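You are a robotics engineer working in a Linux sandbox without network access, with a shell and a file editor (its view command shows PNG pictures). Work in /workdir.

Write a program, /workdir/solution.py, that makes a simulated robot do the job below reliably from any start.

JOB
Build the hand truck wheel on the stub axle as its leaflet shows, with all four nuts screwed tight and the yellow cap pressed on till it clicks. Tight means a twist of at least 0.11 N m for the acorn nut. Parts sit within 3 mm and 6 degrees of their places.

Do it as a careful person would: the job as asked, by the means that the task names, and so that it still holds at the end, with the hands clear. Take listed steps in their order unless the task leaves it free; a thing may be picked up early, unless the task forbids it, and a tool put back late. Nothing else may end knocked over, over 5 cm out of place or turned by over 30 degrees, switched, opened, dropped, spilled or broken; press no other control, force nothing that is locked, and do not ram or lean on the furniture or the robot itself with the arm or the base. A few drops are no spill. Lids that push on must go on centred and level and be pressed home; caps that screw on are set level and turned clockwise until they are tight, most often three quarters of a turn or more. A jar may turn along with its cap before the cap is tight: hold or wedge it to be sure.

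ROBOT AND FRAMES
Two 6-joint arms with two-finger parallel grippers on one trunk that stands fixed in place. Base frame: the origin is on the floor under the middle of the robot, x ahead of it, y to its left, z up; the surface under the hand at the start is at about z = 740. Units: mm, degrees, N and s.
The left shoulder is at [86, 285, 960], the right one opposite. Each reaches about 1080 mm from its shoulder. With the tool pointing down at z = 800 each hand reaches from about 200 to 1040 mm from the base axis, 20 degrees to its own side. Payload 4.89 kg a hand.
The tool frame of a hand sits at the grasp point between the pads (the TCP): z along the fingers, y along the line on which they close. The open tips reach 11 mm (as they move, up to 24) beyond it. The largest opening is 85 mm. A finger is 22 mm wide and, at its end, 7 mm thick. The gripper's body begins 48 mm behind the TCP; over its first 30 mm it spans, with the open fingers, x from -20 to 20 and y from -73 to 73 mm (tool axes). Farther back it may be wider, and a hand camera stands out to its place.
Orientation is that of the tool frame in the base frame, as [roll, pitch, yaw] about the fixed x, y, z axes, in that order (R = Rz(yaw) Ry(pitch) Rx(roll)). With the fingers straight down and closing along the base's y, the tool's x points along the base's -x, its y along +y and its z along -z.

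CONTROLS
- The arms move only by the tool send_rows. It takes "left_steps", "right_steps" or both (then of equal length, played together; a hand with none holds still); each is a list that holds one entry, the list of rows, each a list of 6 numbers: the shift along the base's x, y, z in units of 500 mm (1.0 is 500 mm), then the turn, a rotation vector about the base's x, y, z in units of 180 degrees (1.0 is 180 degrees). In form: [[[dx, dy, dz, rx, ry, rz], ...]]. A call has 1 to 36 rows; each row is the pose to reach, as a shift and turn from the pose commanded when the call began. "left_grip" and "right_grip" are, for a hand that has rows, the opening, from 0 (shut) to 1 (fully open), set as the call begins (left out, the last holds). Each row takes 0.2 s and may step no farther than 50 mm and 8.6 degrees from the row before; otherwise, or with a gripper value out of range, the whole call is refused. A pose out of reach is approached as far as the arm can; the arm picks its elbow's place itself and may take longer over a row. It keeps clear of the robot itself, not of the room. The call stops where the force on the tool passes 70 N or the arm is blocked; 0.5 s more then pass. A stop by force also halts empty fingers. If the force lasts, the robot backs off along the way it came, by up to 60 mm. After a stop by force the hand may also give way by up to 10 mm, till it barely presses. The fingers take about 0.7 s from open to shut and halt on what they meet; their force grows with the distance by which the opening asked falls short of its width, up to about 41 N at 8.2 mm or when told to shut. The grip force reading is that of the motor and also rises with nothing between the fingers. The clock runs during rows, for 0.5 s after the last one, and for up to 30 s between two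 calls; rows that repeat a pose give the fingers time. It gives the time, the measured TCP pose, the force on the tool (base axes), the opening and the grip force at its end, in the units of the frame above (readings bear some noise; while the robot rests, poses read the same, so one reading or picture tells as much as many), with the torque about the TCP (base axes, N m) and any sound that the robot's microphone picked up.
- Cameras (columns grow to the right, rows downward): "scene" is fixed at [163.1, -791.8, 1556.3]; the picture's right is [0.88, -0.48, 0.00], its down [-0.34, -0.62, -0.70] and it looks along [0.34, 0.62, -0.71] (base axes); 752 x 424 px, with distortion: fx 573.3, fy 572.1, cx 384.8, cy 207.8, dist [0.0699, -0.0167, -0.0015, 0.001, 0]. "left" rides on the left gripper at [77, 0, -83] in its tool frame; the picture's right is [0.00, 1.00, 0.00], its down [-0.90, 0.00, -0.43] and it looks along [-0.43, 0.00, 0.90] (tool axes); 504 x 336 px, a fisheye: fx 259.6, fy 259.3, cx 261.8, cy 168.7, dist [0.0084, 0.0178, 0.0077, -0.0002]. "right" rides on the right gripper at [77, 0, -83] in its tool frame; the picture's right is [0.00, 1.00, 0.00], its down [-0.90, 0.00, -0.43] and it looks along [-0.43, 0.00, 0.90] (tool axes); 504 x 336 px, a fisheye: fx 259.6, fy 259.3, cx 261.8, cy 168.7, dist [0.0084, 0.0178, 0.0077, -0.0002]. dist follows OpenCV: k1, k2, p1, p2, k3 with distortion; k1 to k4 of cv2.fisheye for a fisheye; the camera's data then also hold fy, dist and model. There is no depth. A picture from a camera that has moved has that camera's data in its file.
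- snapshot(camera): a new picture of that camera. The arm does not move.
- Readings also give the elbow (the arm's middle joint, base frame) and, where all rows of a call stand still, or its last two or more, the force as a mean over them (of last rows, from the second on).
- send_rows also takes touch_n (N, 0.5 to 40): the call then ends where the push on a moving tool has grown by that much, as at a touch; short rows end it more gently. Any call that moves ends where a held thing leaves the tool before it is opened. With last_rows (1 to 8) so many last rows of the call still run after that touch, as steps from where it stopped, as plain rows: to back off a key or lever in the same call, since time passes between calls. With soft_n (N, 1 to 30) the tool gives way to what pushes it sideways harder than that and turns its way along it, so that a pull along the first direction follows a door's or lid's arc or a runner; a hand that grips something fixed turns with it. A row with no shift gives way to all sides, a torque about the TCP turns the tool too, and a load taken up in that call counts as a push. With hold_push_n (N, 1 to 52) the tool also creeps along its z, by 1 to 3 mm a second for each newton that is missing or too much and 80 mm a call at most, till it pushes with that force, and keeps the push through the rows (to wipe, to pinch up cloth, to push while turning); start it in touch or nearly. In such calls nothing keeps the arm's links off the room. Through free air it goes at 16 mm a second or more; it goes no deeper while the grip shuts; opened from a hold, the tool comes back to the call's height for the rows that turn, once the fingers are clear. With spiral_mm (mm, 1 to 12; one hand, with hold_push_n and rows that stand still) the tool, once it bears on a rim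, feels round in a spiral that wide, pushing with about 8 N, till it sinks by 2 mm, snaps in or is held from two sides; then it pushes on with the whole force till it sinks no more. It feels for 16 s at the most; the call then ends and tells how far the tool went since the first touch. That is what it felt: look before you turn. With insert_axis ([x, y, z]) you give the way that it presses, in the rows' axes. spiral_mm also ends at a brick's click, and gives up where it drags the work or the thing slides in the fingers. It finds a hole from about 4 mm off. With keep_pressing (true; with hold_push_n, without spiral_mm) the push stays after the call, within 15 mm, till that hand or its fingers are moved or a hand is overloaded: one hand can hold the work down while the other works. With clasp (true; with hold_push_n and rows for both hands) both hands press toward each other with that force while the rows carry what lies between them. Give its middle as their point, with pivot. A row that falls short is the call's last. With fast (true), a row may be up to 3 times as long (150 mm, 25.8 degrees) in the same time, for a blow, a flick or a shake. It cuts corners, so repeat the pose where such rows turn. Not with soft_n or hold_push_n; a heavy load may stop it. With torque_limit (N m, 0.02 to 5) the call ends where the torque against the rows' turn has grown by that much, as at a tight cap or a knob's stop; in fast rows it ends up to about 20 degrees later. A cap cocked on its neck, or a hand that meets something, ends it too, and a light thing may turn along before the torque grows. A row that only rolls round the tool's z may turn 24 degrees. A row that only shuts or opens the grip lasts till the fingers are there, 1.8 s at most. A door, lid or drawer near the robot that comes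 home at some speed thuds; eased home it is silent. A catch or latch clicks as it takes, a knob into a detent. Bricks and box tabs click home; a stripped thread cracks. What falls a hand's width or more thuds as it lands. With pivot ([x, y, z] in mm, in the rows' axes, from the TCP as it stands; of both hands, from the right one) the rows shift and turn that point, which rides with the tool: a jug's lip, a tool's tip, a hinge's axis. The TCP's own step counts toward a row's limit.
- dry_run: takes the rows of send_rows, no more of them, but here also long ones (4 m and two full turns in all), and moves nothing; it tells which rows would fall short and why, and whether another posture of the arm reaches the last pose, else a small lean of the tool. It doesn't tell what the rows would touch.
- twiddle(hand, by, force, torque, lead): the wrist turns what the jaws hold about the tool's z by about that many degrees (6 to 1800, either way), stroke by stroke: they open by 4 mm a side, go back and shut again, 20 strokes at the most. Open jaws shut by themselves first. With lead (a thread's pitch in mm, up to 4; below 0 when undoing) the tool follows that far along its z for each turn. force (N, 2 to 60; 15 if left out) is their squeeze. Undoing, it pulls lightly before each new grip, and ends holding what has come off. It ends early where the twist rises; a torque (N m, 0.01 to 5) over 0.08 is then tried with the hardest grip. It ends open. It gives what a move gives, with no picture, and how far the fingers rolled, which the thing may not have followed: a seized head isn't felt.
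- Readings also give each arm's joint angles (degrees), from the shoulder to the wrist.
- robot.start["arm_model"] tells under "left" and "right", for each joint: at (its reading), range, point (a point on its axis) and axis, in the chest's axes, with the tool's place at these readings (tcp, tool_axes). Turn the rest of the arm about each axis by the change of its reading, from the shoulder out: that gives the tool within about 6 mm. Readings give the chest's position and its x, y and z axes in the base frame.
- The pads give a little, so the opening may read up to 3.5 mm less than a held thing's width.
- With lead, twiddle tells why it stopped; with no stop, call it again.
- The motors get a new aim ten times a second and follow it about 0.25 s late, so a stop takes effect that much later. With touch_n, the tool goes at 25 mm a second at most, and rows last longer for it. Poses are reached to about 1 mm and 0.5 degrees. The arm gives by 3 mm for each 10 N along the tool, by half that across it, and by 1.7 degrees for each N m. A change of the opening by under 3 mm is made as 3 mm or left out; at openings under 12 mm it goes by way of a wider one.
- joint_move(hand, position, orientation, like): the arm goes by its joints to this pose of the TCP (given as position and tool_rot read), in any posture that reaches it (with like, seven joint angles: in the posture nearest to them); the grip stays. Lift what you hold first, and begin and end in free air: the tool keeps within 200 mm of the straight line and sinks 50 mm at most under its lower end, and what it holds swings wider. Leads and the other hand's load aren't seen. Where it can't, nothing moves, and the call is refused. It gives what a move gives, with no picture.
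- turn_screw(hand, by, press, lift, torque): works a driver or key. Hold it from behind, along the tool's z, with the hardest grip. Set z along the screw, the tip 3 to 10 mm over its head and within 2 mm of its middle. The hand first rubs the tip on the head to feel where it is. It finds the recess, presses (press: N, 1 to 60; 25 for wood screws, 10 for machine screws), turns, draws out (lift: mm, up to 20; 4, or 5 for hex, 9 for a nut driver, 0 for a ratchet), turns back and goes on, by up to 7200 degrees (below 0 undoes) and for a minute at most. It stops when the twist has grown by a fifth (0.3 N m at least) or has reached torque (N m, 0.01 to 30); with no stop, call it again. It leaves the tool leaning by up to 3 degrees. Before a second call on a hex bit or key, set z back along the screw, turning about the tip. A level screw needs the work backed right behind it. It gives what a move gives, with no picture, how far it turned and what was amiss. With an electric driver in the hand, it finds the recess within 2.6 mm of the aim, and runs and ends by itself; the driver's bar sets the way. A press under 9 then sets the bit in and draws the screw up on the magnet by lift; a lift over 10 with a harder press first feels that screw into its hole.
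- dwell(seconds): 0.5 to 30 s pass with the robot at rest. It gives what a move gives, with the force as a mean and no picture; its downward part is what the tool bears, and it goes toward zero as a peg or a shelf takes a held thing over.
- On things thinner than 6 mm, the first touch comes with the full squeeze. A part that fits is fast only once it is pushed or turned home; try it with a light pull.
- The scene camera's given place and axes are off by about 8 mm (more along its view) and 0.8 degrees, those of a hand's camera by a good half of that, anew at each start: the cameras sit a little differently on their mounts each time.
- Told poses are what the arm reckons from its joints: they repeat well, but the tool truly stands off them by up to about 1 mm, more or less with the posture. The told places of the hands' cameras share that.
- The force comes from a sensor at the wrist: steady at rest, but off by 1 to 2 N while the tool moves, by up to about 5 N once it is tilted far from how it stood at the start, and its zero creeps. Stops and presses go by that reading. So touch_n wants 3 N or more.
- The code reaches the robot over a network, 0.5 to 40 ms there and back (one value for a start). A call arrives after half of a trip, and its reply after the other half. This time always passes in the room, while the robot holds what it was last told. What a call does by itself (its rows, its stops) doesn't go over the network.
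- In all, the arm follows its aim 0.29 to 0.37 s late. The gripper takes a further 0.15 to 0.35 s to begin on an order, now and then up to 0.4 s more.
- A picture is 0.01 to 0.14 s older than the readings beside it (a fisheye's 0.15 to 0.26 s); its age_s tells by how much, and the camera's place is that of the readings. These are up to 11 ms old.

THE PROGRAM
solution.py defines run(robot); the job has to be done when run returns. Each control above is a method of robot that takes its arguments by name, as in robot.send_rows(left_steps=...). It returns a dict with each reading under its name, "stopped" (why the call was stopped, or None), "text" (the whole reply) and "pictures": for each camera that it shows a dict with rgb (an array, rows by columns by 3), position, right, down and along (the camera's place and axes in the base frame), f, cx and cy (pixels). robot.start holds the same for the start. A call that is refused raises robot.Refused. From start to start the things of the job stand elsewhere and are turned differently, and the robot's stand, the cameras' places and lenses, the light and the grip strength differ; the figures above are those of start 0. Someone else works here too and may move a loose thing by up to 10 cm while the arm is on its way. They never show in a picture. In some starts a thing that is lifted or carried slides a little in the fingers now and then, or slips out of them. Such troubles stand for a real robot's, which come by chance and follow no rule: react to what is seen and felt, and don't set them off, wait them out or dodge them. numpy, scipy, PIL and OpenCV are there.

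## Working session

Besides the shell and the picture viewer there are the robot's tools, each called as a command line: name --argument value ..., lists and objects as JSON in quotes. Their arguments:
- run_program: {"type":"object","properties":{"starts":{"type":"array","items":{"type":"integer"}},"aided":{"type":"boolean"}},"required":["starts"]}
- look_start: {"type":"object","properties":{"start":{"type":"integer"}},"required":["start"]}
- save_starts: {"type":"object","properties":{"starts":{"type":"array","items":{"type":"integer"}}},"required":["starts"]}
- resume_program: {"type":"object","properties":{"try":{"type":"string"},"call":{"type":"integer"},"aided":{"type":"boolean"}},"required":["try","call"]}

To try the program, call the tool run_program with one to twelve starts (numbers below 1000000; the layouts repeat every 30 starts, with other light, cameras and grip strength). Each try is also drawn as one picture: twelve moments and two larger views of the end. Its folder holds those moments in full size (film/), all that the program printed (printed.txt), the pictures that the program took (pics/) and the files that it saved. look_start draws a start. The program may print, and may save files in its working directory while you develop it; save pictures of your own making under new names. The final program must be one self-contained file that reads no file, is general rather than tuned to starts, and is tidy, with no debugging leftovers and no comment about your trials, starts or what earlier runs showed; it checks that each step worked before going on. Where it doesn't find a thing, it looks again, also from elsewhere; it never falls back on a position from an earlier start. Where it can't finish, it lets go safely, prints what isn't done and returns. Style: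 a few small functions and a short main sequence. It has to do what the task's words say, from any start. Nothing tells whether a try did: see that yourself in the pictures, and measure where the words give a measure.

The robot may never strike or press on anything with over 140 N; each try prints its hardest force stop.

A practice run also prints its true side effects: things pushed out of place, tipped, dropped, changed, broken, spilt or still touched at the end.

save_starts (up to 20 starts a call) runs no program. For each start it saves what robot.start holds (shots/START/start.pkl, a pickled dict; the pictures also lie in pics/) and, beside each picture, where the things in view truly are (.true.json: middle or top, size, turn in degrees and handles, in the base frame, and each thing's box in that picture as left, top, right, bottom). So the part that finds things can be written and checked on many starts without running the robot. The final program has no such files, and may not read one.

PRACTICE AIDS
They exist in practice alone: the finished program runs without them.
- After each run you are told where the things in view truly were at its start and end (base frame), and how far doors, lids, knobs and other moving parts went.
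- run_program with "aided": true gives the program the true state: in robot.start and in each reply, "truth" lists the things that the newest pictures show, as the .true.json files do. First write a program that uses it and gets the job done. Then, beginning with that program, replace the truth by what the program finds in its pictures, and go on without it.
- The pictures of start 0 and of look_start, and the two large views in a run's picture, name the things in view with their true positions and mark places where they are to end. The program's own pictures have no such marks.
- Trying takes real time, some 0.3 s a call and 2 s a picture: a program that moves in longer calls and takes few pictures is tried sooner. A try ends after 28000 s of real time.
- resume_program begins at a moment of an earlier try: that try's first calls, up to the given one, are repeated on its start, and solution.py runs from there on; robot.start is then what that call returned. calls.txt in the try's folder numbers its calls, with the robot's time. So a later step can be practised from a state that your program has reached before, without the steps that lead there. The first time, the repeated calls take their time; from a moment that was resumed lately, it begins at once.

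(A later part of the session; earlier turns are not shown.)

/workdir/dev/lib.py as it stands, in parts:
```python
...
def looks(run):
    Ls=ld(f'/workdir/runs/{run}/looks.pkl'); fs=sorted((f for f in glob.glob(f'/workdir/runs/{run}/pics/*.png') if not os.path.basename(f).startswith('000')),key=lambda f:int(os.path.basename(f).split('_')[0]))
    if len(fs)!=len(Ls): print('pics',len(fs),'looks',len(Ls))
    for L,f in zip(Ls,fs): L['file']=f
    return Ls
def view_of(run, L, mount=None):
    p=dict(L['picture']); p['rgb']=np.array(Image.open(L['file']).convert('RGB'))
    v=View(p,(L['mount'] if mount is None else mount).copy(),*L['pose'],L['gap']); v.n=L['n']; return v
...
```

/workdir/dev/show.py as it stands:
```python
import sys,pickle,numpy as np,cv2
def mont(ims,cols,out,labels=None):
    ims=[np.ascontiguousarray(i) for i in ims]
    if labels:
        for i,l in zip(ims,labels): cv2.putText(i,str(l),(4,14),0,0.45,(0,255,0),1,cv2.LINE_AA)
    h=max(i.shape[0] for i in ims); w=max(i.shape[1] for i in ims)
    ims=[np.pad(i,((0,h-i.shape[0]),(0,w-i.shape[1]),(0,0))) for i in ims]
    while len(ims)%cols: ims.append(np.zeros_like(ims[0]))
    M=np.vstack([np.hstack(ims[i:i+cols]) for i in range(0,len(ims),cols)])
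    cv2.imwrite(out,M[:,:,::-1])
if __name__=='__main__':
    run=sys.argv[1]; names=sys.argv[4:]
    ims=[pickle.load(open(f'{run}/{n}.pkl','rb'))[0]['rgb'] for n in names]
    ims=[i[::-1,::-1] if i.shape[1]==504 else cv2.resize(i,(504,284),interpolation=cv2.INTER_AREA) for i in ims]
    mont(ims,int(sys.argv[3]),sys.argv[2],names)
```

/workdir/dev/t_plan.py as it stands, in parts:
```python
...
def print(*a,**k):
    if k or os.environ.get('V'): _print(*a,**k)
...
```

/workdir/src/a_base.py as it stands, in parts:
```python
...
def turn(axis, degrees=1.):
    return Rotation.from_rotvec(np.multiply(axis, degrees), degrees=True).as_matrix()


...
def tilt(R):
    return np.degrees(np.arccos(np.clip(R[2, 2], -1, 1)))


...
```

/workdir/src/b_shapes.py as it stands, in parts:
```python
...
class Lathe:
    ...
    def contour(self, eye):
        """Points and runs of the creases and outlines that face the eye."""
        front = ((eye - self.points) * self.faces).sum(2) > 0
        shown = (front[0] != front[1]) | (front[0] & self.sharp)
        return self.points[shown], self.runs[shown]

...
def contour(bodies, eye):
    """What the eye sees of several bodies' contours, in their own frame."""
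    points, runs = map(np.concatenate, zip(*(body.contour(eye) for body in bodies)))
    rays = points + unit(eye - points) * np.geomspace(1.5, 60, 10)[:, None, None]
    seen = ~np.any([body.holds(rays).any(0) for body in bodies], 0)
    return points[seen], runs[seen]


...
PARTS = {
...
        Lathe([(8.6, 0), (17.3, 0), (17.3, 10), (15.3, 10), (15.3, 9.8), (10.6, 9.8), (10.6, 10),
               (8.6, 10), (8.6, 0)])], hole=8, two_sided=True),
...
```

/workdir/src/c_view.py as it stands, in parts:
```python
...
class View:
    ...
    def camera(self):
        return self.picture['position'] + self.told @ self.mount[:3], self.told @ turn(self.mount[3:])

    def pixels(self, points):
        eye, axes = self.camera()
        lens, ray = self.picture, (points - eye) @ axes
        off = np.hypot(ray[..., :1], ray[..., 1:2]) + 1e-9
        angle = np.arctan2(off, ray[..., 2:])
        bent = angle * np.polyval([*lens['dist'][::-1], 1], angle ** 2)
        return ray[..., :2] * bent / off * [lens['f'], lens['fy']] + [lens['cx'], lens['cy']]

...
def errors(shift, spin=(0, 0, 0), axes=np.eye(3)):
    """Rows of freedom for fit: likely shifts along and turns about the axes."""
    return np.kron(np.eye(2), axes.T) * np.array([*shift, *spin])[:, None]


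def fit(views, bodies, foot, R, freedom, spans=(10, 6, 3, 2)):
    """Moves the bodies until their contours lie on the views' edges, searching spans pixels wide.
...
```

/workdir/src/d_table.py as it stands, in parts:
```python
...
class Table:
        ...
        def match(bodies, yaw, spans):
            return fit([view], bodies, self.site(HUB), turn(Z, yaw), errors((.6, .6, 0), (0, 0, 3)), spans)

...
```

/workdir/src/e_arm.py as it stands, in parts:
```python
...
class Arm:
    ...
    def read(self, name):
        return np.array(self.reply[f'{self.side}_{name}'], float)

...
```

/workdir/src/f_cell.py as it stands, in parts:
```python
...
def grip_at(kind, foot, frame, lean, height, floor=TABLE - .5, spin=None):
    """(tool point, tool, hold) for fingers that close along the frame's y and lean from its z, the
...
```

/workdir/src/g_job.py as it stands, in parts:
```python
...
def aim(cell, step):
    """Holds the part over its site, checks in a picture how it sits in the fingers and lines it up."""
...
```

```bash
cd /workdir; cat > /tmp/t.py <<'EOF'
exec(open('/workdir/dev/lib.py').read())
ims=[]
for run,n in (('020_start49',223),('020_start48',188),('020_start47',207)):
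    L=[L for L in looks(run) if 'aim' in L['who'] and abs(L['n']-n)<3][0]; v=view_of(run,L); at,tool=L['pose']
    t=[t for t in L['truth'] if 'tire' in t['name']][0]; print(t, at, L['gap'])
    a,to,hold=grip_at('tire',np.array([0,0,740.]),np.eye(3),0,32)
    foot,R=at+tool@hold.foot,tool@hold.R; print(foot+26*R[:,2])
    im=cv2.resize(v.picture['rgb'],None,fx=1,fy=1).copy()
    P,_=contour(PARTS['tire'].bodies,(v.camera()[0]-foot)@R)
    for w in v.pixels(P@R.T+foot): cv2.circle(im,tuple(int(round(a)) for a in w),0,(0,255,0),-1)
    ims.append(np.vstack([np.uint8(255*(v.picture['rgb']/255)**.6),im]))
Image.fromarray(np.hstack(ims)).save('out/a.png')
EOF
python3 /tmp/t.py
```

```text
{'name': 'foam tire', 'centre': [567.0, -150.0, 871.0], 'size': [200.0, 200.0, 52.0], 'yaw': -147.0, 'tilt': 2, 'foot_top_z': [840.0, 902.0]} [ 641.6 -149.5  906.7] 44.0
[ 565.65 -149.23  879.29]
{'name': 'foam tire', 'centre': [662.0, -150.0, 869.0], 'size': [200.0, 200.0, 52.0], 'yaw': -116.0, 'tilt': 3, 'foot_top_z': [836.0, 901.0]} [ 587.5 -148.3  906.8] 46.0
[ 663.31 -148.47  878.99]
{'name': 'foam tire', 'centre': [716.0, -100.0, 878.0], 'size': [200.0, 200.0, 52.0], 'yaw': -4.0, 'tilt': 0, 'foot_top_z': [851.0, 905.0]} [ 792.1 -100.2  906.4] 46.8
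[716.15 -99.77 878.99]
```

View /workdir/out/a.png

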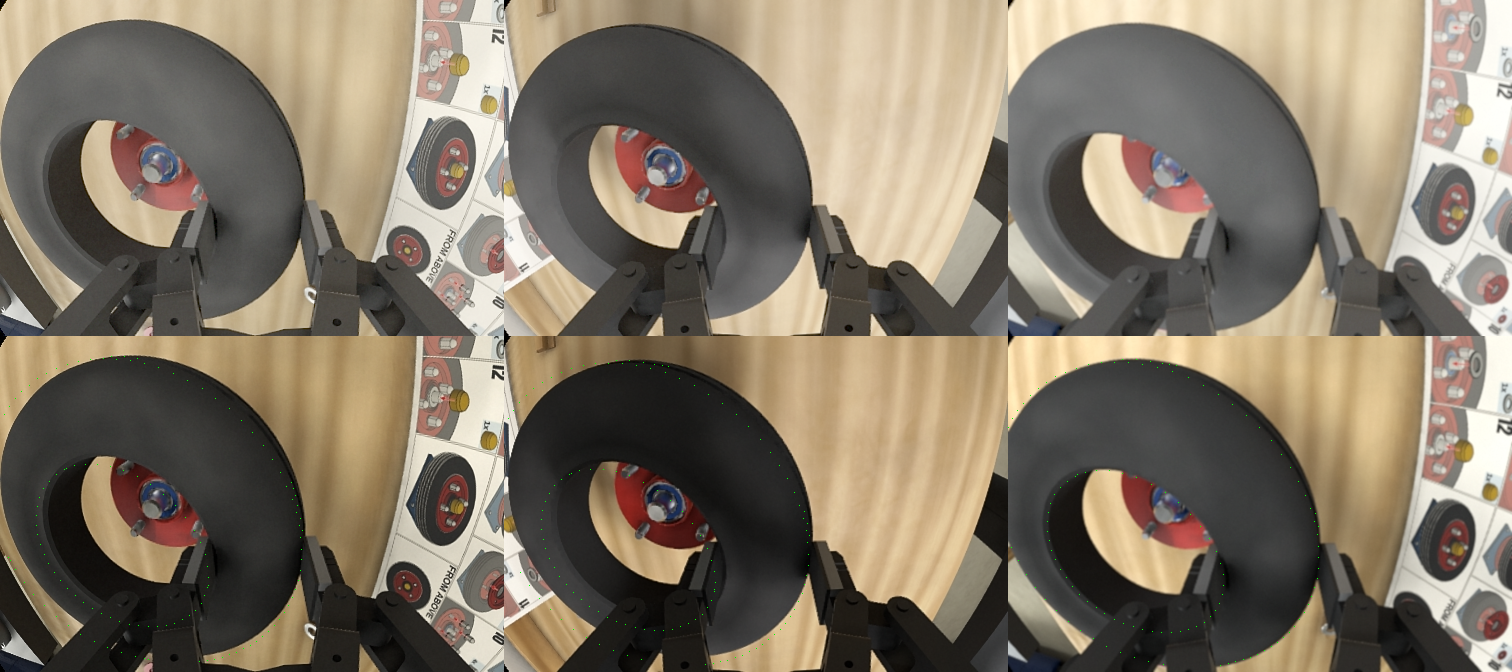

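```bash
cd /workdir; cat > dev/t_aim.py <<'EOF'
exec(open('/workdir/dev/lib.py').read())
import multiprocessing as mp
def cases(run):
    Ls={L['n']:L for L in looks(run) if 'aim' in L['who']}
    for line in open(f'runs/{run}/log.txt'):
        m=re.match(r' FIT (?:aim|in_hand) #(\d+) moved \[(.*?)\] turned \[(.*?)\] len.* sharp (\S+) (\w+) c\[(.*?)\] tilt (\S+) yaw (\S+) dir (\S+) \| err \[(.*?)\] true tilt (\d+)',line)
        if m and int(m[1]) in Ls:
            f=lambda i:np.array(m[i].split(),float); k=m[5]; c=f(6); tl,yaw,dr=float(m[7]),float(m[8]),float(m[9])
            R=turn(np.cross(Z,-turn(Z,dr)@X),tl)@turn(Z,yaw); foot=c-R[:,2]*PARTS[k].height/2
            yield Ls[int(m[1])],k,foot-f(2),turn(-f(3))@R,c-f(10),int(m[11]),f(10),tl
def work(run):
    out=[]
    for L,k,foot0,R0,true,ttilt,err,tl in cases(run):
        v=view_of(run,L); at,tool=L['pose']; part=PARTS[k]
        foot,R,sh=NEW(v,part,foot0,R0,tool)
        c=foot+R[:,2]*part.height/2; c0=foot0+R0[:,2]*part.height/2
        out.append((run,L['n'],k,(true-c0),ttilt,err,tl,c-true,tilt(R),sh,L['gap']))
    return out
def NEW(v,part,foot,R,tool):
    doubt=errors((1.5,.3,2),(1.5 if part.wall else .5,3,3*part.studs),tool)
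    rs=[fit([v],part.bodies,foot+tool[:,2]*s,R,doubt) for s in np.arange(0,min(part.height-part.tips,13),3)]
    best=max(range(len(rs)),key=lambda i:rs[i][3]-.03*i); return rs[best][0],rs[best][1],rs[best][3]
if __name__=='__main__':
    rows=sum(mp.Pool(2).map(work,sys.argv[1:]),[]); pickle.dump(rows,open('out/aim.pkl','wb'))
    print(len(rows))
    for r in rows:
        if abs(r[3][2])>2.6 or abs(r[7]).max()>2.6 or abs(r[8]-r[4])>3 or r[4]>3: print(r[0][4:],r[1],r[2],'slid',r[3].round(),'tilt',r[4],'| old',r[5].round(),round(r[6]),'| new',r[7].round(),round(r[8]),f'{r[9]:.2f} gap',r[10])
EOF
OMP_NUM_THREADS=1 python3 dev/t_aim.py $(ls runs | grep -E "^0(16|18|20)_")
```

```text
334
start30 64 washer slid [-0. -1.  3.] tilt 2 | old [ 0.  3. -2.] 1 | new [ 0.  2. -1.] 1 1.72 gap 29.2
start31 247 nut slid [-0.  0.  0.] tilt 0 | old [-0.  0.  0.] 2 | new [-0. -0.  1.] 4 1.66 gap 13.2
start32 150 tire slid [-0.  2.  1.] tilt 0 | old [-0. -3.  0.] 1 | new [-1. -3. -1.] 3 1.71 gap 46.4
start33 305 nut slid [-2.  0.  3.] tilt 1 | old [-0. -0. -1.] 2 | new [ 0. -0. -1.] 2 1.39 gap 12.8
start33 562 cap slid [ 0.  1. -0.] tilt 0 | old [-0. -1.  2.] 1 | new [-0. -2.  3.] 1 2.00 gap 27.6
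start38 208 tire slid [ 1. -1. -0.] tilt 0 | old [-1. -1.  1.] 1 | new [-0. -2. -1.] 3 1.82 gap 45.9
start41 153 tire slid [-2.  1. -1.] tilt 0 | old [-1. -1.  1.] 1 | new [-1. -2. -1.] 3 1.67 gap 45.6
start42 442 nut slid [-0. -2. -0.] tilt 0 | old [1. 2. 0.] 2 | new [1. 2. 1.] 3 1.93 gap 12.7
start54 294 tire slid [ 1. -2. -1.] tilt 1 | old [ 0.  2. -1.] 1 | new [1. 2. 0.] 6 1.54 gap 47.2
start59 212 bearing slid [-0. -1. -3.] tilt 0 | old [-1.  1.  1.] 1 | new [-1.  2.  0.] 1 2.00 gap 33.6
start59 231 tire slid [-2. -0. -0.] tilt 0 | old [-1.  0.  0.] 1 | new [-1. -0.  2.] 8 1.58 gap 45.2
start59 851 cap slid [ 1. -1. -9.] tilt 179 | old [-0.  1.  8.] 0 | new [-0.  0.  8.] 1 2.13 gap 28.8
start43 129 bearing slid [-0. -1. -0.] tilt 180 | old [1. 1. 0.] 1 | new [2. 1. 0.] 1 2.13 gap 34.4
start43 287 nut slid [-0.  2. -2.] tilt 0 | old [ 1. -0.  3.] 2 | new [ 1. -0.  3.] 2 2.01 gap 12.8
start43 705 cap slid [-0. -0.  1.] tilt 0 | old [0. 1. 2.] 1 | new [1. 1. 3.] 2 2.45 gap 30.1
start45 93 washer slid [ 0. -2. -0.] tilt 0 | old [1. 1. 0.] 2 | new [1. 1. 0.] 3 1.60 gap 32.0
start45 344 tire slid [-1. -0.  0.] tilt 0 | old [-0.  1.  1.] 2 | new [-0.  0.  1.] 6 1.93 gap 44.5
start45 488 nut slid [-1. -2. -1.] tilt 0 | old [1. 0. 1.] 2 | new [ 1. -2. -2.] 4 1.79 gap 13.1
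start46 214 tire slid [-1.  0. -1.] tilt 0 | old [-1.  0.  1.] 1 | new [-1. -0. -1.] 4 1.47 gap 47.3
start48 169 bearing slid [ 3. -1. -0.] tilt 0 | old [-3.  1.  1.] 2 | new [-3.  1.  0.] 2 2.17 gap 34.3
start48 188 tire slid [ -1.  -2. -10.] tilt 3 | old [-0.  0.  6.] 2 | new [-2.  2.  4.] 9 1.54 gap 46.0
start48 442 nut slid [ 0. -1.  0.] tilt 0 | old [-0.  1.  0.] 2 | new [-0.  1.  1.] 3 1.73 gap 13.2
start49 223 tire slid [ 1. -1. -8.] tilt 2 | old [1. 1. 7.] 5 | new [1. 2. 4.] 11 1.91 gap 44.0
start49 333 tire slid [ 1.  1. -2.] tilt 4 | old [ 0. -0.  5.] 1 | new [ 1.  1. -1.] 2 1.60 gap 47.1
start49 360 tire slid [-1.  0. -1.] tilt 2 | old [0. 2. 0.] 3 | new [-0.  2.  0.] 8 1.71 gap 46.8
start49 404 tire slid [2. 1. 0.] tilt 5 | old [-1. -0. -0.] 1 | new [-1.  2. -2.] 5 1.40 gap 45.9
start50 706 cap slid [-1. -1. -0.] tilt 0 | old [0. 1. 2.] 1 | new [0. 2. 3.] 1 2.15 gap 27.9
start52 564 nut slid [-0.  1. -0.] tilt 0 | old [-0. -0.  0.] 1 | new [-0.  2. -4.] 3 1.84 gap 12.8
start52 660 cap slid [0. 0. 3.] tilt 0 | old [-2. -1.  0.] 1 | new [-1. -1.  2.] 1 2.42 gap 27.5
start53 93 washer slid [-1.  1. -1.] tilt 4 | old [ 1. -0.  1.] 1 | new [ 1. -0.  1.] 1 1.52 gap 29.6
```

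```bash
cd /workdir; ls; wc -l src/*.py; cat dev/build.py; cat dev/footer.py; ls runs | tail -20
```

```text
dev
out
pics
runs
shots
solution.py
src
src_v1
start0
   58 src/a_base.py
  144 src/b_shapes.py
  232 src/c_view.py
  141 src/d_table.py
  207 src/e_arm.py
  283 src/f_cell.py
  175 src/g_job.py
 1240 total
# build.py [final] [resume RUN CALL] [stop N] [extra FILE]
import sys,glob,pickle,base64
a=sys.argv[1:]
s=''.join(open(f).read() for f in sorted(glob.glob('/workdir/src/[a-y]_*.py')))
if 'final' not in a:
    f=open('/workdir/dev/footer.py').read()
    if 'resume' in a:
        i=a.index('resume'); st=pickle.load(open(a[i+1]+'/states.pkl','rb'))[int(a[i+2])]
        f=f.replace('RESUME = None','RESUME = '+repr(base64.b64encode(pickle.dumps(st))))
    if 'stop' in a: f=f.replace('STOP = 99','STOP = '+a[a.index('stop')+1])
    if 'extra' in a: f+=open(a[a.index('extra')+1]).read()
    s+=f
open('/workdir/solution.py','w').write(s); compile(s,'s','exec'); print(len(s.split('\n')),'lines')


# ================================================================ dev only
import pickle, time, sys, traceback, base64
np.set_printoptions(suppress=True, precision=2, linewidth=250)
RESUME = None
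KIND = {'plate': 'rim', **{k: k for k in PARTS}}
def say(*a):
    with open('log.txt', 'a') as f: f.write(' '.join(map(str, a)) + '\n')
def print(*a): say('!!!', *a); sys.stdout.write(f'[{Spy.t:.0f}] ' + ' '.join(map(str, a)) + '\n')
class Spy:
    t, n, truth, looks, states = 0, 0, None, [], {}
    def __init__(s, robot): s.robot, s.start, s.Refused = robot, robot.start, robot.Refused
    def send_rows(s, **k):
        r = s.robot.send_rows(**k); Spy.n += 1; Spy.t = r['t']; side = 'right' if 'right_steps' in k else 'left'
        g = lambda n: np.array(r[f'{side}_{n}'])
        who = [f.name for f in traceback.extract_stack()[-5:-1] if f.name not in ('play', 'move', 'wrapped')]
        o = {a.replace(side + '_', ''): (round(b * 85) if 'grip' in a else b) for a, b in k.items() if 'steps' not in a and b is not False}
        extra = [l for l in r['text'].split('\n') if 'reach' in l or 'spiral' in l or 'felt' in l or ('hold_push_n' in k and ':' not in l)]
        say(f"  {Spy.n} t{r['t']:.0f} {side[0]} {'.'.join(who[-2:])} {len(k[side + '_steps'][0])} {o or ''} p{g('position')} F{g('contact_force')} Tz{g('wrist_torque')[2]} gap{g('finger_gap')} q{np.delete(g('joint angles'), 2).round().astype(int).tolist()}",
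            (r['stopped'] or '')[:75], r.get('heard') or '', extra or '')
        if 'spiral_mm' in k: say('   SPIRAL', r['text'].split('\n')[-3:])
        return r
    def dry_run(s, **k):
        r = s.robot.dry_run(**k); Spy.n += 1
        if 'every row is in reach' not in r['text']: say(f'  {Spy.n} DRY', r['text'][:260].replace('\n', ' '))
        return r
    def snapshot(s, **k):
        r = s.robot.snapshot(**k); Spy.n += 1; Spy.truth = r.get('truth'); return r
def true_of(kind, at):
    ts = [t for t in Spy.truth or [] if KIND.get(t['name'].split()[-1]) == kind]
    return min(ts, key=lambda t: np.linalg.norm(t['centre'] - at)) if ts else None
def versus(kind, foot, R):
    c = foot + R[:, 2] * PARTS[kind].height / 2; t = true_of(kind, c)
    return f"{kind} c{c} tilt {tilt(R):.1f} yaw {heading(R[:, 0]):.1f} dir {heading(-R[:, 2]):.0f}" + (f" | err {c - t['centre']} true tilt {t['tilt']} yaw {t['yaw']}" if t else '')
_look = Arm.look
def look(arm):
    v = _look(arm); who = [f.name for f in traceback.extract_stack()[-4:-1]]
    v.n = Spy.n; Spy.looks.append(dict(n=Spy.n, who=who, side=arm.side, pose=arm.measured(), gap=arm.read('finger_gap'), mount=arm.mount.copy(), truth=Spy.truth,
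                                       picture={k: x for k, x in v.picture.items() if k != 'rgb'}))
    pickle.dump(Spy.looks, open('looks.pkl', 'wb')); return v
Arm.look = look
_fit = fit
def fit(views, bodies, foot, R, *a):
    r = _fit(views, bodies, foot, R, *a); who = sys._getframe(1).f_code.co_name
    if who == 'match' and len(a[-1]) == 3 and a[-1][0] == 6: pass
    elif who != 'measure':
        kind = next((k for k, p in PARTS.items() if p.bodies is bodies), None)
        say(f' FIT {who} #{views[-1].n} moved {r[0] - foot} turned {turn_between(R, r[1])} len {r[2]:.0f} sharp {r[3]:.2f}', versus(kind, *r[:2]) if kind else (r[0], round(heading(r[1][:, 0]), 1), views[0].mount if bodies is STAND else (t := true_of('hub', r[0])) and (t['centre'], t['yaw'] % 90)))
    return r
fit.__name__ = 'fit'
_fw = Table.find_wheel
def find_wheel(tb, view, *a):
    r = _fw(tb, view, *a); t = true_of('hub', tb.wheel); say(f' WHEEL #{view.n} {r} {tb.wheel} yaw {tb.wheel_yaw:.1f}', t and (t['centre'], (t['yaw'] + 45) % 90 - 45)); return r
Table.find_wheel = find_wheel
_measure = measure
def measure(views, part, middle):
    r = _measure(views, part, middle); kind = next(k for k, p in PARTS.items() if p is part)
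    say(f' MEASURE #{views[-1].n} merit {r[0]:.1f} sharp {r[1]:.2f}', versus(kind, *r[2:])); return r
_examine = Cell.examine
def examine(cell, thing, kind):
    say(f'EXAMINE {thing.kind} {thing.at} {thing.strength:.2f} for {kind}'); return _examine(cell, thing, kind)
Cell.examine = examine
_take = Cell.take
def take(cell, thing, aside=False):
    say(f'TAKE {thing.kind} {thing.at} aside={aside}'); return _take(cell, thing, aside)
Cell.take = take
_screw = screw_down
def screw_down(*a):
    _screw(*a); say('SCREWED', a[1].turned)
_persist = Cell.persist
def persist(cell, action, *a, **k):
    tb = cell.table
    if tb:
        say(f'==== {action.__name__} {a[1:]} call {Spy.n} t{Spy.t:.0f}', ' '.join(f'{t.kind}{t.at[:2].round()}{t.strength:.2f}' for t in tb.things))
        Spy.states[Spy.n] = dict(axle=tb.axle, wheel=tb.wheel, wheel_yaw=tb.wheel_yaw, leaflet=tb.leaflet, rests=tb.rests, done=len(tb.mounted),
            things=[(t.kind, t.at, t.strength) for t in tb.things], arms=[(x.mount.copy(), x.at, x.tool) for x in cell.arms], busy=cell.busy.side, n=Spy.n)
        pickle.dump(Spy.states, open('states.pkl', 'wb'))
    if RESUME and action.__name__ == 'survey':
        s = pickle.loads(base64.b64decode(RESUME)); tb = cell.table = Table(s['axle']); Spy.n = s['n']
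        tb.wheel, tb.wheel_yaw, tb.leaflet, tb.rests, tb.mounted = s['wheel'], s['wheel_yaw'], s['leaflet'], s['rests'], STEPS[:s['done']]
        tb.things = [Thing(*t) for t in s['things']]; cell.busy = getattr(cell, s['busy'])
        for x, (m, at, tool) in zip(cell.arms, s['arms']): x.mount[:], x.at, x.tool = m, at, tool
        return True
    if action.__name__ == 'mount' and a[1] in tb.mounted: return True
    if action.__name__ == 'make_room' and RESUME and len(tb.mounted) > 6: return True
    if action.__name__ == 'mount' and STEPS.index(a[1]) >= STOP: return False
    return _persist(cell, action, *a, **k)
Cell.persist = persist
STOP = 99
_run = run
def run(robot):
    try: _run(Spy(robot))
    except Exception: say(traceback.format_exc()); print('CRASH', traceback.format_exc().split('\n')[-2][:200])
016_start39
016_start40
016_start41
016_start42
017_start31
018_start54
018_start59
019_start30
020_start37
020_start43
020_start44
020_start45
020_start46
020_start47
020_start48
020_start49
020_start50
020_start51
020_start52
020_start53
```

```bash
cd /workdir; cat src/a_base.py src/b_shapes.py src/c_view.py
```

```text
"""Builds the hand truck wheel on its stub axle, in the leaflet's order.

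Lengths are mm, angles degrees. A pose is a point and a rotation matrix; a part's point is the
middle of its foot and its z is its axis.
"""
from contextlib import suppress
from dataclasses import dataclass
from itertools import product

import cv2
import numpy as np
from scipy.spatial.distance import cdist
from scipy.spatial.transform import Rotation

X, Y, Z = np.eye(3)
TABLE = 740.


class Trouble(Exception):
    """A step did not work."""


class Unreachable(Trouble):
    """The arm cannot take a way; it has not moved."""


class Dropped(Trouble):
    """A part left the fingers; the second argument tells which and where."""


def unit(v):
    return v / (np.linalg.norm(v, axis=-1, keepdims=True) + 1e-12)


def turn(axis, degrees=1.):
    return Rotation.from_rotvec(np.multiply(axis, degrees), degrees=True).as_matrix()


def turn_between(start, end):
    return Rotation.from_matrix(end @ start.T).as_rotvec(degrees=True)


def heading(v):
    return np.degrees(np.arctan2(v[1], v[0]))


def tilt(R):
    return np.degrees(np.arccos(np.clip(R[2, 2], -1, 1)))


def down(yaw=0., lean=0.):
    """Tool pointing down with its camera behind, the tips leaning forward, turned by yaw."""
    return turn(Z, yaw) @ turn(Y, 180 - lean)


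def tip_reach(gap):
    return np.interp(gap, [15, 25, 35, 50, 70, 85], [24.1, 23.9, 23.2, 20.8, 16.2, 10.8])


# ---------------------------------------------------------------- the parts' shapes

class Lathe:
    """A body turned from a profile of (radius, height) corners, as a mesh of edges."""

    def __init__(self, profile, sides=36, at=(0, 0, 0), stretch=1.):
        self.profile, self.at = np.array(profile, float), np.array(at, float)
        r, z = self.profile.T[:, :, None]
        angle = np.radians(90 + (np.arange(sides) + .5) * 360 / sides)
        grid = np.stack([r * np.cos(angle), r * np.sin(angle) * stretch, z + 0 * angle], -1) + at
        around, along = np.roll(grid, -1, 1) - grid, np.diff(grid, axis=0)
        faces = unit(np.cross(around[:-1] + around[1:], along))
        ring_faces = np.concatenate([faces[:1], faces, faces[-1:]])
        edges = [(grid, around, ring_faces[:-1], ring_faces[1:]),
                 (grid[:-1], along, np.roll(faces, 1, 1), faces)]
        start, run, left, right = (np.concatenate([a.reshape(-1, 3) for a in both])
                                   for both in zip(*edges))
        pieces = np.ceil(np.linalg.norm(run, axis=1) / (2 + r.max() / 10)).astype(int)
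        edge = np.repeat(np.arange(len(run)), pieces)
        share = np.concatenate([(np.arange(n) + .5) / n for n in pieces if n])
        self.points = start[edge] + share[:, None] * run[edge]
        self.runs, self.faces = run[edge] / pieces[edge, None], np.stack([left[edge], right[edge]])
        self.sharp = (left * right).sum(1)[edge] < .75
        self.section = cv2.fillPoly(np.zeros((440, 440), np.uint8), [np.int32(self.profile * 4)], 1)
        self.section = cv2.erode(self.section, np.ones((3, 3))) * (sides > 4)

    def contour(self, eye):
        """Points and runs of the creases and outlines that face the eye."""
        front = ((eye - self.points) * self.faces).sum(2) > 0
        shown = (front[0] != front[1]) | (front[0] & self.sharp)
        return self.points[shown], self.runs[shown]

    def holds(self, points):
        x, y, z = np.moveaxis(points - self.at, -1, 0) * 4
        return self.section[np.clip(z, -1, 439).astype(int), np.minimum(np.hypot(x, y), 439).astype(int)] > 0


def tube(inner, outer, low, high):
    return Lathe([(inner, low), (outer, low), (outer, high), (inner, high), (inner, low)])


def arc(r, z, wide, high, degrees):
    return [(r + wide * np.cos(a), z + high * np.sin(a)) for a in np.radians(degrees)]


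def contour(bodies, eye):
    """What the eye sees of several bodies' contours, in their own frame."""
    points, runs = map(np.concatenate, zip(*(body.contour(eye) for body in bodies)))
    rays = points + unit(eye - points) * np.geomspace(1.5, 60, 10)[:, None, None]
    seen = ~np.any([body.holds(rays).any(0) for body in bodies], 0)
    return points[seen], runs[seen]


@dataclass(frozen=True)
class Part:
    colour: int
    radius: float
    height: float
    width: float        # of the place where it is gripped
    tips: float         # height of the finger tips over its foot in that grip
    shows: float        # the least share of its outer edge that has its colour once it is on
    bodies: list
    hole: float = 0.    # radius within which its colour does not show from above
    wall: float = 0.    # distance of the grip from its axis
    studs: bool = False
    two_sided: bool = False

    @property
    def large(self):
        return self.radius > 50


RED, BLUE, YELLOW, DARK, GREY = range(5)
STUDS = [turn(Z, angle) @ X * 38 for angle in (45, 135, 225, 315)]
BOLTS = [np.array([x, y, 0.]) for x in (-38, 38) for y in (-58, 58)]
AXLE_HEIGHT = 98
WHEEL_ROOM = 180        # how far from the axle a loose part has to be for the hand to get at it later
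STAND = [Lathe([(0, 0), (70.7, 0), (70.7, 7.5), (0, 7.5)], 4, stretch=1.4),
         Lathe([(15, 7.5), (15, 13), (7.7, 13)]),
         Lathe([(0, 14), (7.7, 14), (7.7, 95), (6, AXLE_HEIGHT), (0, AXLE_HEIGHT)])]
PARTS = {
    'collar': Part(DARK, 13, 16, 26, 4, .45, [tube(8.4, 12.85, 1.1, 15.2)], two_sided=True),
    'washer': Part(GREY, 16, 3, 32, -2.5, .73, [tube(8.4, 16.1, 2.5, 2.8)], hole=8, two_sided=True),
    'bearing': Part(BLUE, 17.5, 11, 35, 3.5, .33, [
        Lathe([(8.6, 0), (17.3, 0), (17.3, 10), (15.3, 10), (15.3, 9.8), (10.6, 9.8), (10.6, 10),
               (8.6, 10), (8.6, 0)])], hole=8, two_sided=True),
    'hub': Part(RED, 62.5, 53, 41, 36.5, .35, [
        Lathe([(18, 0), (62.5, 0), (62.5, 2), (52.5, 2), (52.5, 33), (50, 35), (20, 35), (20, 46),
               (18, 46), (18, 0)], 48),
        *(Lathe([(0, 35), (4, 35), (4, 52), (0, 52)], 12, at) for at in STUDS)], studs=True),
    'sleeve': Part(YELLOW, 11.5, 24, 23, 8, .05, [tube(8.5, 11.4, 1.1, 22.9)], two_sided=True),
    'tire': Part(DARK, 100, 52, 47, 32, .45, [
        Lathe([(52.6, 6), (64, 0), (84, 0), (97, 7), (98.5, 13), (98.5, 38), (97, 44), (84, 51),
               (64, 51), (52.6, 45), (52.6, 6)], 48)], hole=50, wall=76, two_sided=True),
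    'rim': Part(RED, 62.5, 12, 48.5, 4, .56, [
        Lathe([(21.5, 0), (50, 0), (62.3, 8), (62.3, 10), (50.2, 10), (50, 2), (24, 2), (24, 11),
               (21.5, 11), (21.5, 0)], 48),
        *(Lathe([(6, 2), (4.7, 2), (4.7, 0)], 12, at) for at in STUDS)], hole=21, studs=True),
    'nut': Part(GREY, 7.5, 23, 13, 3, 0, [
        Lathe([(4.3, 8), (4.3, 0), (8, 0), (8, 1.8), (6, 1.8)], 18),
        Lathe([(0, 1.8), (7.5, 1.8), (7.5, 17.2), (0, 17.2)], 6),
        Lathe(arc(0, 17.3, 5.8, 5.7, range(0, 91, 30)), 12)]),
    'cap': Part(YELLOW, 15, 22, 30, 3, .5, [
        Lathe([(0, 13), (8, 13), (8, 1), (15.1, 1), (15.1, 12.7),
               *arc(0, 13, 14.7, 8, range(15, 91, 15))])]),
}


@dataclass(frozen=True)
class Step:
    """One step of the leaflet; the heights are over the table."""
    kind: str
    seat: float                     # where the part's foot ends
    entry: float = AXLE_HEIGHT      # where it meets what it has to slip over
    ledge: float = 0.               # what the finger tips cannot get below
    drive: float = 0.               # how far it is screwed or pressed to get to its seat
    stud: int = None


STEPS = [Step('collar', 14, ledge=29), Step('washer', 30), Step('bearing', 33), Step('hub', 33, 44),
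         Step('sleeve', 44, ledge=79), Step('bearing', 68, ledge=79), Step('tire', 29, 66, 68),
         Step('rim', 67, 85), *(Step('nut', 69.5, 85, drive=7.5, stud=stud) for stud in (0, 2, 1, 3)),
         Step('washer', 79, ledge=79), Step('cap', 83, drive=2)]
HUB = STEPS[3]
PITCH = 1.25
SCREWED_NUTS = [Lathe([(8, 0), (8, 1.8), (7, 1.8), (7, 17.2), *arc(0, 17.3, 5.8, 5.7, range(0, 91, 30))],
                      12, at + 36.5 * Z) for at in STUDS]
TIGHT = .2                      # N m


def twins(kind):
    """The kinds that look like this one from afar, itself included."""
    return [other for other, part in PARTS.items()
            if (part.colour, part.large) == (PARTS[kind].colour, PARTS[kind].large)]


def finger_slices(gap):
    """Corners of cross-sections through one finger, from its tip to the palm, in the tool frame."""
    tip, inner = tip_reach(gap), gap / 2
    slices = [(tip, 11, inner, inner + 7), (tip - 19, 11, inner, inner + 11),
              (tip - 38, 14, inner, inner + 17), (-48, 20, 0, .75 * inner + 41), (-78, 20, 0, 63 + inner / 4)]
    return np.array([[(x, y, z) for x in (-half, half) for y in sides] for z, half, *sides in slices])


# ---------------------------------------------------------------- seeing

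class View:
    """A hand camera's picture. The mount is that camera's shift and turn from its told place."""

    def __init__(self, picture, mount, tcp, tool, gap):
        self.picture, self.mount = picture, mount
        self.rgb = cv2.GaussianBlur(picture['rgb'].astype(np.float32) / 255, (0, 0), .6)
        self.lab = cv2.cvtColor(self.rgb, cv2.COLOR_RGB2Lab)
        self.told = np.column_stack([picture[axis] for axis in ('right', 'down', 'along')])
        self.colours = colour_shares(self.rgb)
        fingers = [finger_slices(gap) * [1, side, 1] @ tool.T + tcp for side in (1, -1)]
        self.clear = self.outside(np.vstack(f[i:i + 2]) for f in fingers for i in range(4))

    def camera(self):
        return self.picture['position'] + self.told @ self.mount[:3], self.told @ turn(self.mount[3:])

    def pixels(self, points):
        eye, axes = self.camera()
        lens, ray = self.picture, (points - eye) @ axes
        off = np.hypot(ray[..., :1], ray[..., 1:2]) + 1e-9
        angle = np.arctan2(off, ray[..., 2:])
        bent = angle * np.polyval([*lens['dist'][::-1], 1], angle ** 2)
        return ray[..., :2] * bent / off * [lens['f'], lens['fy']] + [lens['cx'], lens['cy']]

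    def outside(self, solids, margin=0):
        """1 where the picture shows none of the convex solids, each given by its corners."""
        mask = np.ones(self.rgb.shape[:2], np.float32)
        for corners in solids:
            cv2.fillConvexPoly(mask, cv2.convexHull(np.int32(self.pixels(corners).clip(-999, 1500))), 0)
        return cv2.erode(mask, np.ones((2 * margin + 1,) * 2))

    def colour_share(self, part, foot, R):
        """How much of the part's outer edge, in that pose, has its colour."""
        points = contour(part.bodies, (self.camera()[0] - foot) @ R)[0]
        outer = points[np.hypot(*points[:, :2].T) > .8 * part.radius] * [*[1 - 1.2 / part.radius] * 2, 1]
        return sample(self.colours, self.pixels(outer[None] @ R.T + foot))[0, :, part.colour].mean()

    def edges(self, bodies, foot, R, offsets):
        """For each contour point: its weight, the edge strength at the offsets across it, and how
        far it moves that way as the part shifts and turns and as the camera shifts and turns."""
        eye, axes = self.camera()
        points, runs = contour(bodies, (eye - foot) @ R)
        points = points @ R.T + foot
        at = self.pixels(points)
        slopes = self.pixels(points[:, None] + np.eye(3)) - at[:, None]
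        run = np.einsum('ni,nij->nj', runs @ R.T, slopes)
        across = unit(run)[:, ::-1] * [1, -1]
        pull = np.einsum('nij,nj->ni', slopes, across)
        moves = np.hstack([pull, np.radians(np.cross(points - foot, pull)),
                           -pull @ axes, -np.radians(np.cross(points - eye, pull)) @ axes])
        line, half = at[:, None] + offsets[:, None] * across[:, None], max(.6, offsets[-1] / 10) * across[:, None]
        step = sample(self.lab, line + half) - sample(self.lab, line - half)
        weight = np.linalg.norm(run, axis=1) * (sample(self.clear, line[:, [0, -1]]).min(1) > .99)
        return weight, np.linalg.norm(step, axis=2) ** .5, moves


def colour_shares(rgb):
    """How red, blue, yellow, dark and grey each pixel is, judged against the table's wood."""
    r, g, b = np.moveaxis(rgb, -1, 0)
    wooden = (g > .7 * r) & (g < .95 * r) & (b > .55 * g) & (b < .86 * g) & (g > .2)
    wood = np.median(rgb[wooden], 0) if wooden.any() else np.array([.63, .54, .38])
    r, g, b = np.moveaxis(np.log((rgb + .02) / (wood + .02)), -1, 0)

    def ramp(value, low, high):
        return np.clip((value - low) / (high - low), 0, 1)

    red, blue = ramp(r - g, .35, .6), cv2.dilate(ramp(b - r, .6, .9), np.ones((2, 2)))
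    yellow = ramp(g - b, .17, .45) * (1 - red)
    dark = ramp(-g, .55, .9) * (1 - red) * (1 - blue) * (1 - yellow)
    grey = ramp(b - r, .12, .36) * (1 - blue) * (1 - ramp(-g, .7, 1.1))
    return np.dstack([red, blue, yellow, dark, grey]).astype(np.float32)


def sample(image, pixels):
    return cv2.remap(image, pixels.astype(np.float32), None, cv2.INTER_LINEAR)


def errors(shift, spin=(0, 0, 0), axes=np.eye(3)):
    """Rows of freedom for fit: likely shifts along and turns about the axes."""
    return np.kron(np.eye(2), axes.T) * np.array([*shift, *spin])[:, None]


def fit(views, bodies, foot, R, freedom, spans=(10, 6, 3, 2)):
    """Moves the bodies until their contours lie on the views' edges, searching spans pixels wide.

    Each row of freedom is one likely error: a shift and turn of the part, then of the camera's
    mount. Returns the pose, the contours' length in view and their mean edge strength."""
    freedom = np.array([[*row, *[0] * (12 - len(row))] for row in freedom if np.any(row)])
    moved, random = np.zeros(len(freedom)), np.random.default_rng(0)
    for span in spans:
        offsets = np.linspace(-span, span, 41)
        weight, strength, moves = map(np.concatenate, zip(*(v.edges(bodies, foot, R, offsets) for v in views)))
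        moves, share, prior = moves @ freedom.T, weight / (weight.sum() + 1e-9), np.eye(len(moved))
        strength -= strength.mean(1, keepdims=True) * .5

        def score(tries):
            index = np.clip(tries @ moves.T * (20 / span) + 20.5, 0, 40).astype(int)
            return strength[np.arange(len(share)), index] @ share

        best, spread = 0 * moved, np.linalg.inv(moves.T * share @ moves * len(moved) * 6 / span ** 2 + prior)
        for _ in range(4 if span > 3 else 0):
            tries = random.multivariate_normal(best, spread, 300, method='cholesky')
            elite = tries[np.argsort(score(tries) - .01 * ((moved + tries) ** 2).sum(1))[-25:]]
            best, spread = elite.mean(0), .8 * np.cov(elite.T) + .1 * spread
        for _ in range(12 if span <= 3 else 0):
            pull = np.maximum(strength, 0) ** 3 * np.exp(-(offsets - (moves @ best)[:, None]) ** 2 * 5 / span ** 2) + 1e-9
            trust = weight * pull.sum(1) ** .33 / 20
            best = np.linalg.solve(moves.T * trust @ moves + prior, moves.T @ (trust * (pull @ offsets) / pull.sum(1)) - moved)
        moved, step = moved + best, best @ freedom
        foot, R = foot + step[:3], turn(step[3:6]) @ R
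        views[0].mount += step[6:]
    return foot, R, weight.sum(), score(best[None])[0]


class Plan:
    """The views' colour shares laid on a level plane; what the hiding solids cover is left out."""
    CELL = 2.

    def __init__(self, views, middle, reach, hiding=()):
        x, y = (np.arange(-r, r + 1, self.CELL) for r in np.broadcast_to(reach, 2))
        self.points = middle + x[:, None, None] * X + y[:, None] * Y
        total, self.weight = 0, 0
        for view in views:
            pixels, rays = view.pixels(self.points), view.camera()[0] - self.points
            sharpness = (rays[..., 2] * 300 / (rays ** 2).sum(2)) ** 3
            weight = sample(view.clear * view.outside(hiding, 3), pixels) * sharpness
            total, self.weight = total + sample(view.colours, pixels) * weight[..., None], self.weight + weight
        self.seen = (self.weight > .02).astype(np.float32)
        self.colours = total / (self.weight[..., None] + 1e-9) * self.seen[..., None]

    def spots(self, part):
        """(strength, point) for each patch of the part's colour and size, the strongest first."""
        outer = part.radius * 1.15 + 4
        offsets = np.arange(-int((outer + 8) / self.CELL), int((outer + 8) / self.CELL) + 1) * self.CELL
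        distance = np.hypot(offsets, offsets[:, None])
        share = self.colours[..., part.colour]

        def mean(where, values=share):
            kernel = where / where.sum()
            return cv2.filter2D(values, -1, kernel) / np.maximum(cv2.filter2D(self.seen, -1, kernel), .6)

        strength = (mean((distance >= part.hole) & (distance <= part.radius * .93))
                    - 1.5 * mean((distance > outer) & (distance < outer + 8)))
        if part.hole:
            strength -= .5 * mean(distance < part.hole * .7, self.colours.sum(2) if part.studs else share)
        peaks = (strength > .18) & (strength == cv2.dilate(strength, np.uint8(distance < part.radius + 6)))
        return sorted(zip(strength[peaks], self.points[peaks]), key=lambda spot: -spot[0])

    def largest(self, mask, closing):
        """The points of the mask's largest patch, with gaps up to closing mm filled."""
        kernel = np.ones((int(closing / self.CELL) | 1,) * 2)
        count, labels, stats, _ = cv2.connectedComponentsWithStats(cv2.morphologyEx(np.uint8(mask), cv2.MORPH_CLOSE, kernel))
        return self.points[labels == 1 + stats[1:, cv2.CC_STAT_AREA].argmax()] if count > 1 else np.zeros((0, 3))


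def rests(part):
    """The ways that a part may lie, as (orientation, how much its tilt is in doubt)."""
    spins = (0, 30, 60) if part.studs else (0, 30) if part is PARTS['nut'] else (0,)
    tilts = [0, 90] if part.two_sided else [0, 90, 180]
    if part.radius > 1.3 * part.height:
        tilts += [20, 50]
    for slope in tilts:
        level = slope in (0, 180)
        ways = [0] if level else range(0, 180 if part.two_sided and slope == 90 else 360, 30 if slope == 90 else 60)
        for way, spin in product(ways, spins if level or not part.studs else spins[:1]):
            yield turn(Z, way) @ turn(Y, slope) @ turn(Z, spin), not level


def lowest(part, foot, R):
    """The height of the part's lowest point."""
    return foot[2] + min(R[2, 2], 0) * part.height - np.hypot(*R[:2, 2]) * part.radius


def shows_hole(views, foot, R):
    """Above 0 if the dark hole of a nut or cap shows where this pose has it, below 0 if it doesn't."""
    evidence = 0
    for view in views:
        facing = max(unit(foot - view.camera()[0]) @ R[:, 2], 0)
        light = sample(view.lab, view.pixels(foot + np.array([[*arc(0, 0, 1.5, 1.5, range(0, 360, 90)),
            *arc(0, 0, 20, 20, range(0, 360, 30))]]) @ np.array([R[:, 0], R[:, 1]])))[0, :, 0]
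        evidence += facing * np.clip(.65 - light[:4].min() / np.median(light[4:]), -.3, .3)
    return evidence


def measure(views, part, middle):
    """The best pose of the part near middle: (merit, mean edge strength, foot, R)."""
    spans = (16, 9, 5, 3, 2) if part.large else (9, 5, 3, 2)
    results = []
    for R, tilted in rests(part):
        freedom = [*errors((4, 4, 3)), [0, 0, 0, *(R[:, 2] * 10)]]
        if tilted:
            freedom += [[0, 0, 0, *(Z * 12)], [0, 0, 0, *(unit(np.cross(Z, R[:, 2])) * (3 if tilt(R) > 89 else 10))]]
        foot, R, length, mean = fit(views, part.bodies, middle - R[:, 2] * part.height / 2, R, freedom, spans)
        merit = mean * length ** .4 * (.92 if tilted else 1)
        if not part.two_sided and not part.large:
            merit *= 1 + shows_hole(views, foot, R)
        if lowest(part, foot, R) > TABLE - 6:
            results.append((merit, mean, foot, R))
    return max(results, key=lambda result: result[0], default=(0, 0, middle, np.eye(3)))


def spots_in_depth(views, part, middle, reach, top):
    """The part's spots at whatever height up to top they show best, the strongest first."""
    found = [spot for z in np.arange(TABLE + min(part.height, 2 * part.radius) / 2, top + part.height / 2 + 1, 6)
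             for spot in Plan(views, np.array([*middle[:2], z]), reach + part.radius * 1.2 + 12).spots(part)]
    best = []
    for strength, point in sorted(found, key=lambda spot: -spot[0]):
        if np.hypot(*(point - middle)[:2]) < reach and all(np.linalg.norm(point - p) > part.radius + 8 for _, p in best):
            best.append((strength, point))
    return best


def recognise(views, kind, near):
    """What lies near that point and looks most like this kind or its twin: (kind, foot, R) or None."""
    results = []
    for twin in twins(kind):
        for _, middle in spots_in_depth(views, PARTS[twin], near, 28, max(near[2], TABLE + 16))[:1]:
            results.append((*measure(views, PARTS[twin], middle), twin))
    _, sharpness, foot, R, kind = max(results, key=lambda result: result[0], default=[0] * 5)
    if sharpness < 1.1:
        return None
    if tilt(R) < 7:
        R = turn(Z, heading(R[:, 0]))
    elif abs(tilt(R) - 90) < 10:
        R = turn(unit(np.cross(Z, R[:, 2])), 90 - tilt(R)) @ R
    sink = lowest(PARTS[kind], foot, R) - TABLE
    if abs(sink) < 4:
        spin = errors((2, 2, 0), (0, 0, 3))
        foot, R, *_ = fit(views, PARTS[kind].bodies, foot - sink * Z, R, spin, (5, 3, 2))
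    return kind, foot, R
```

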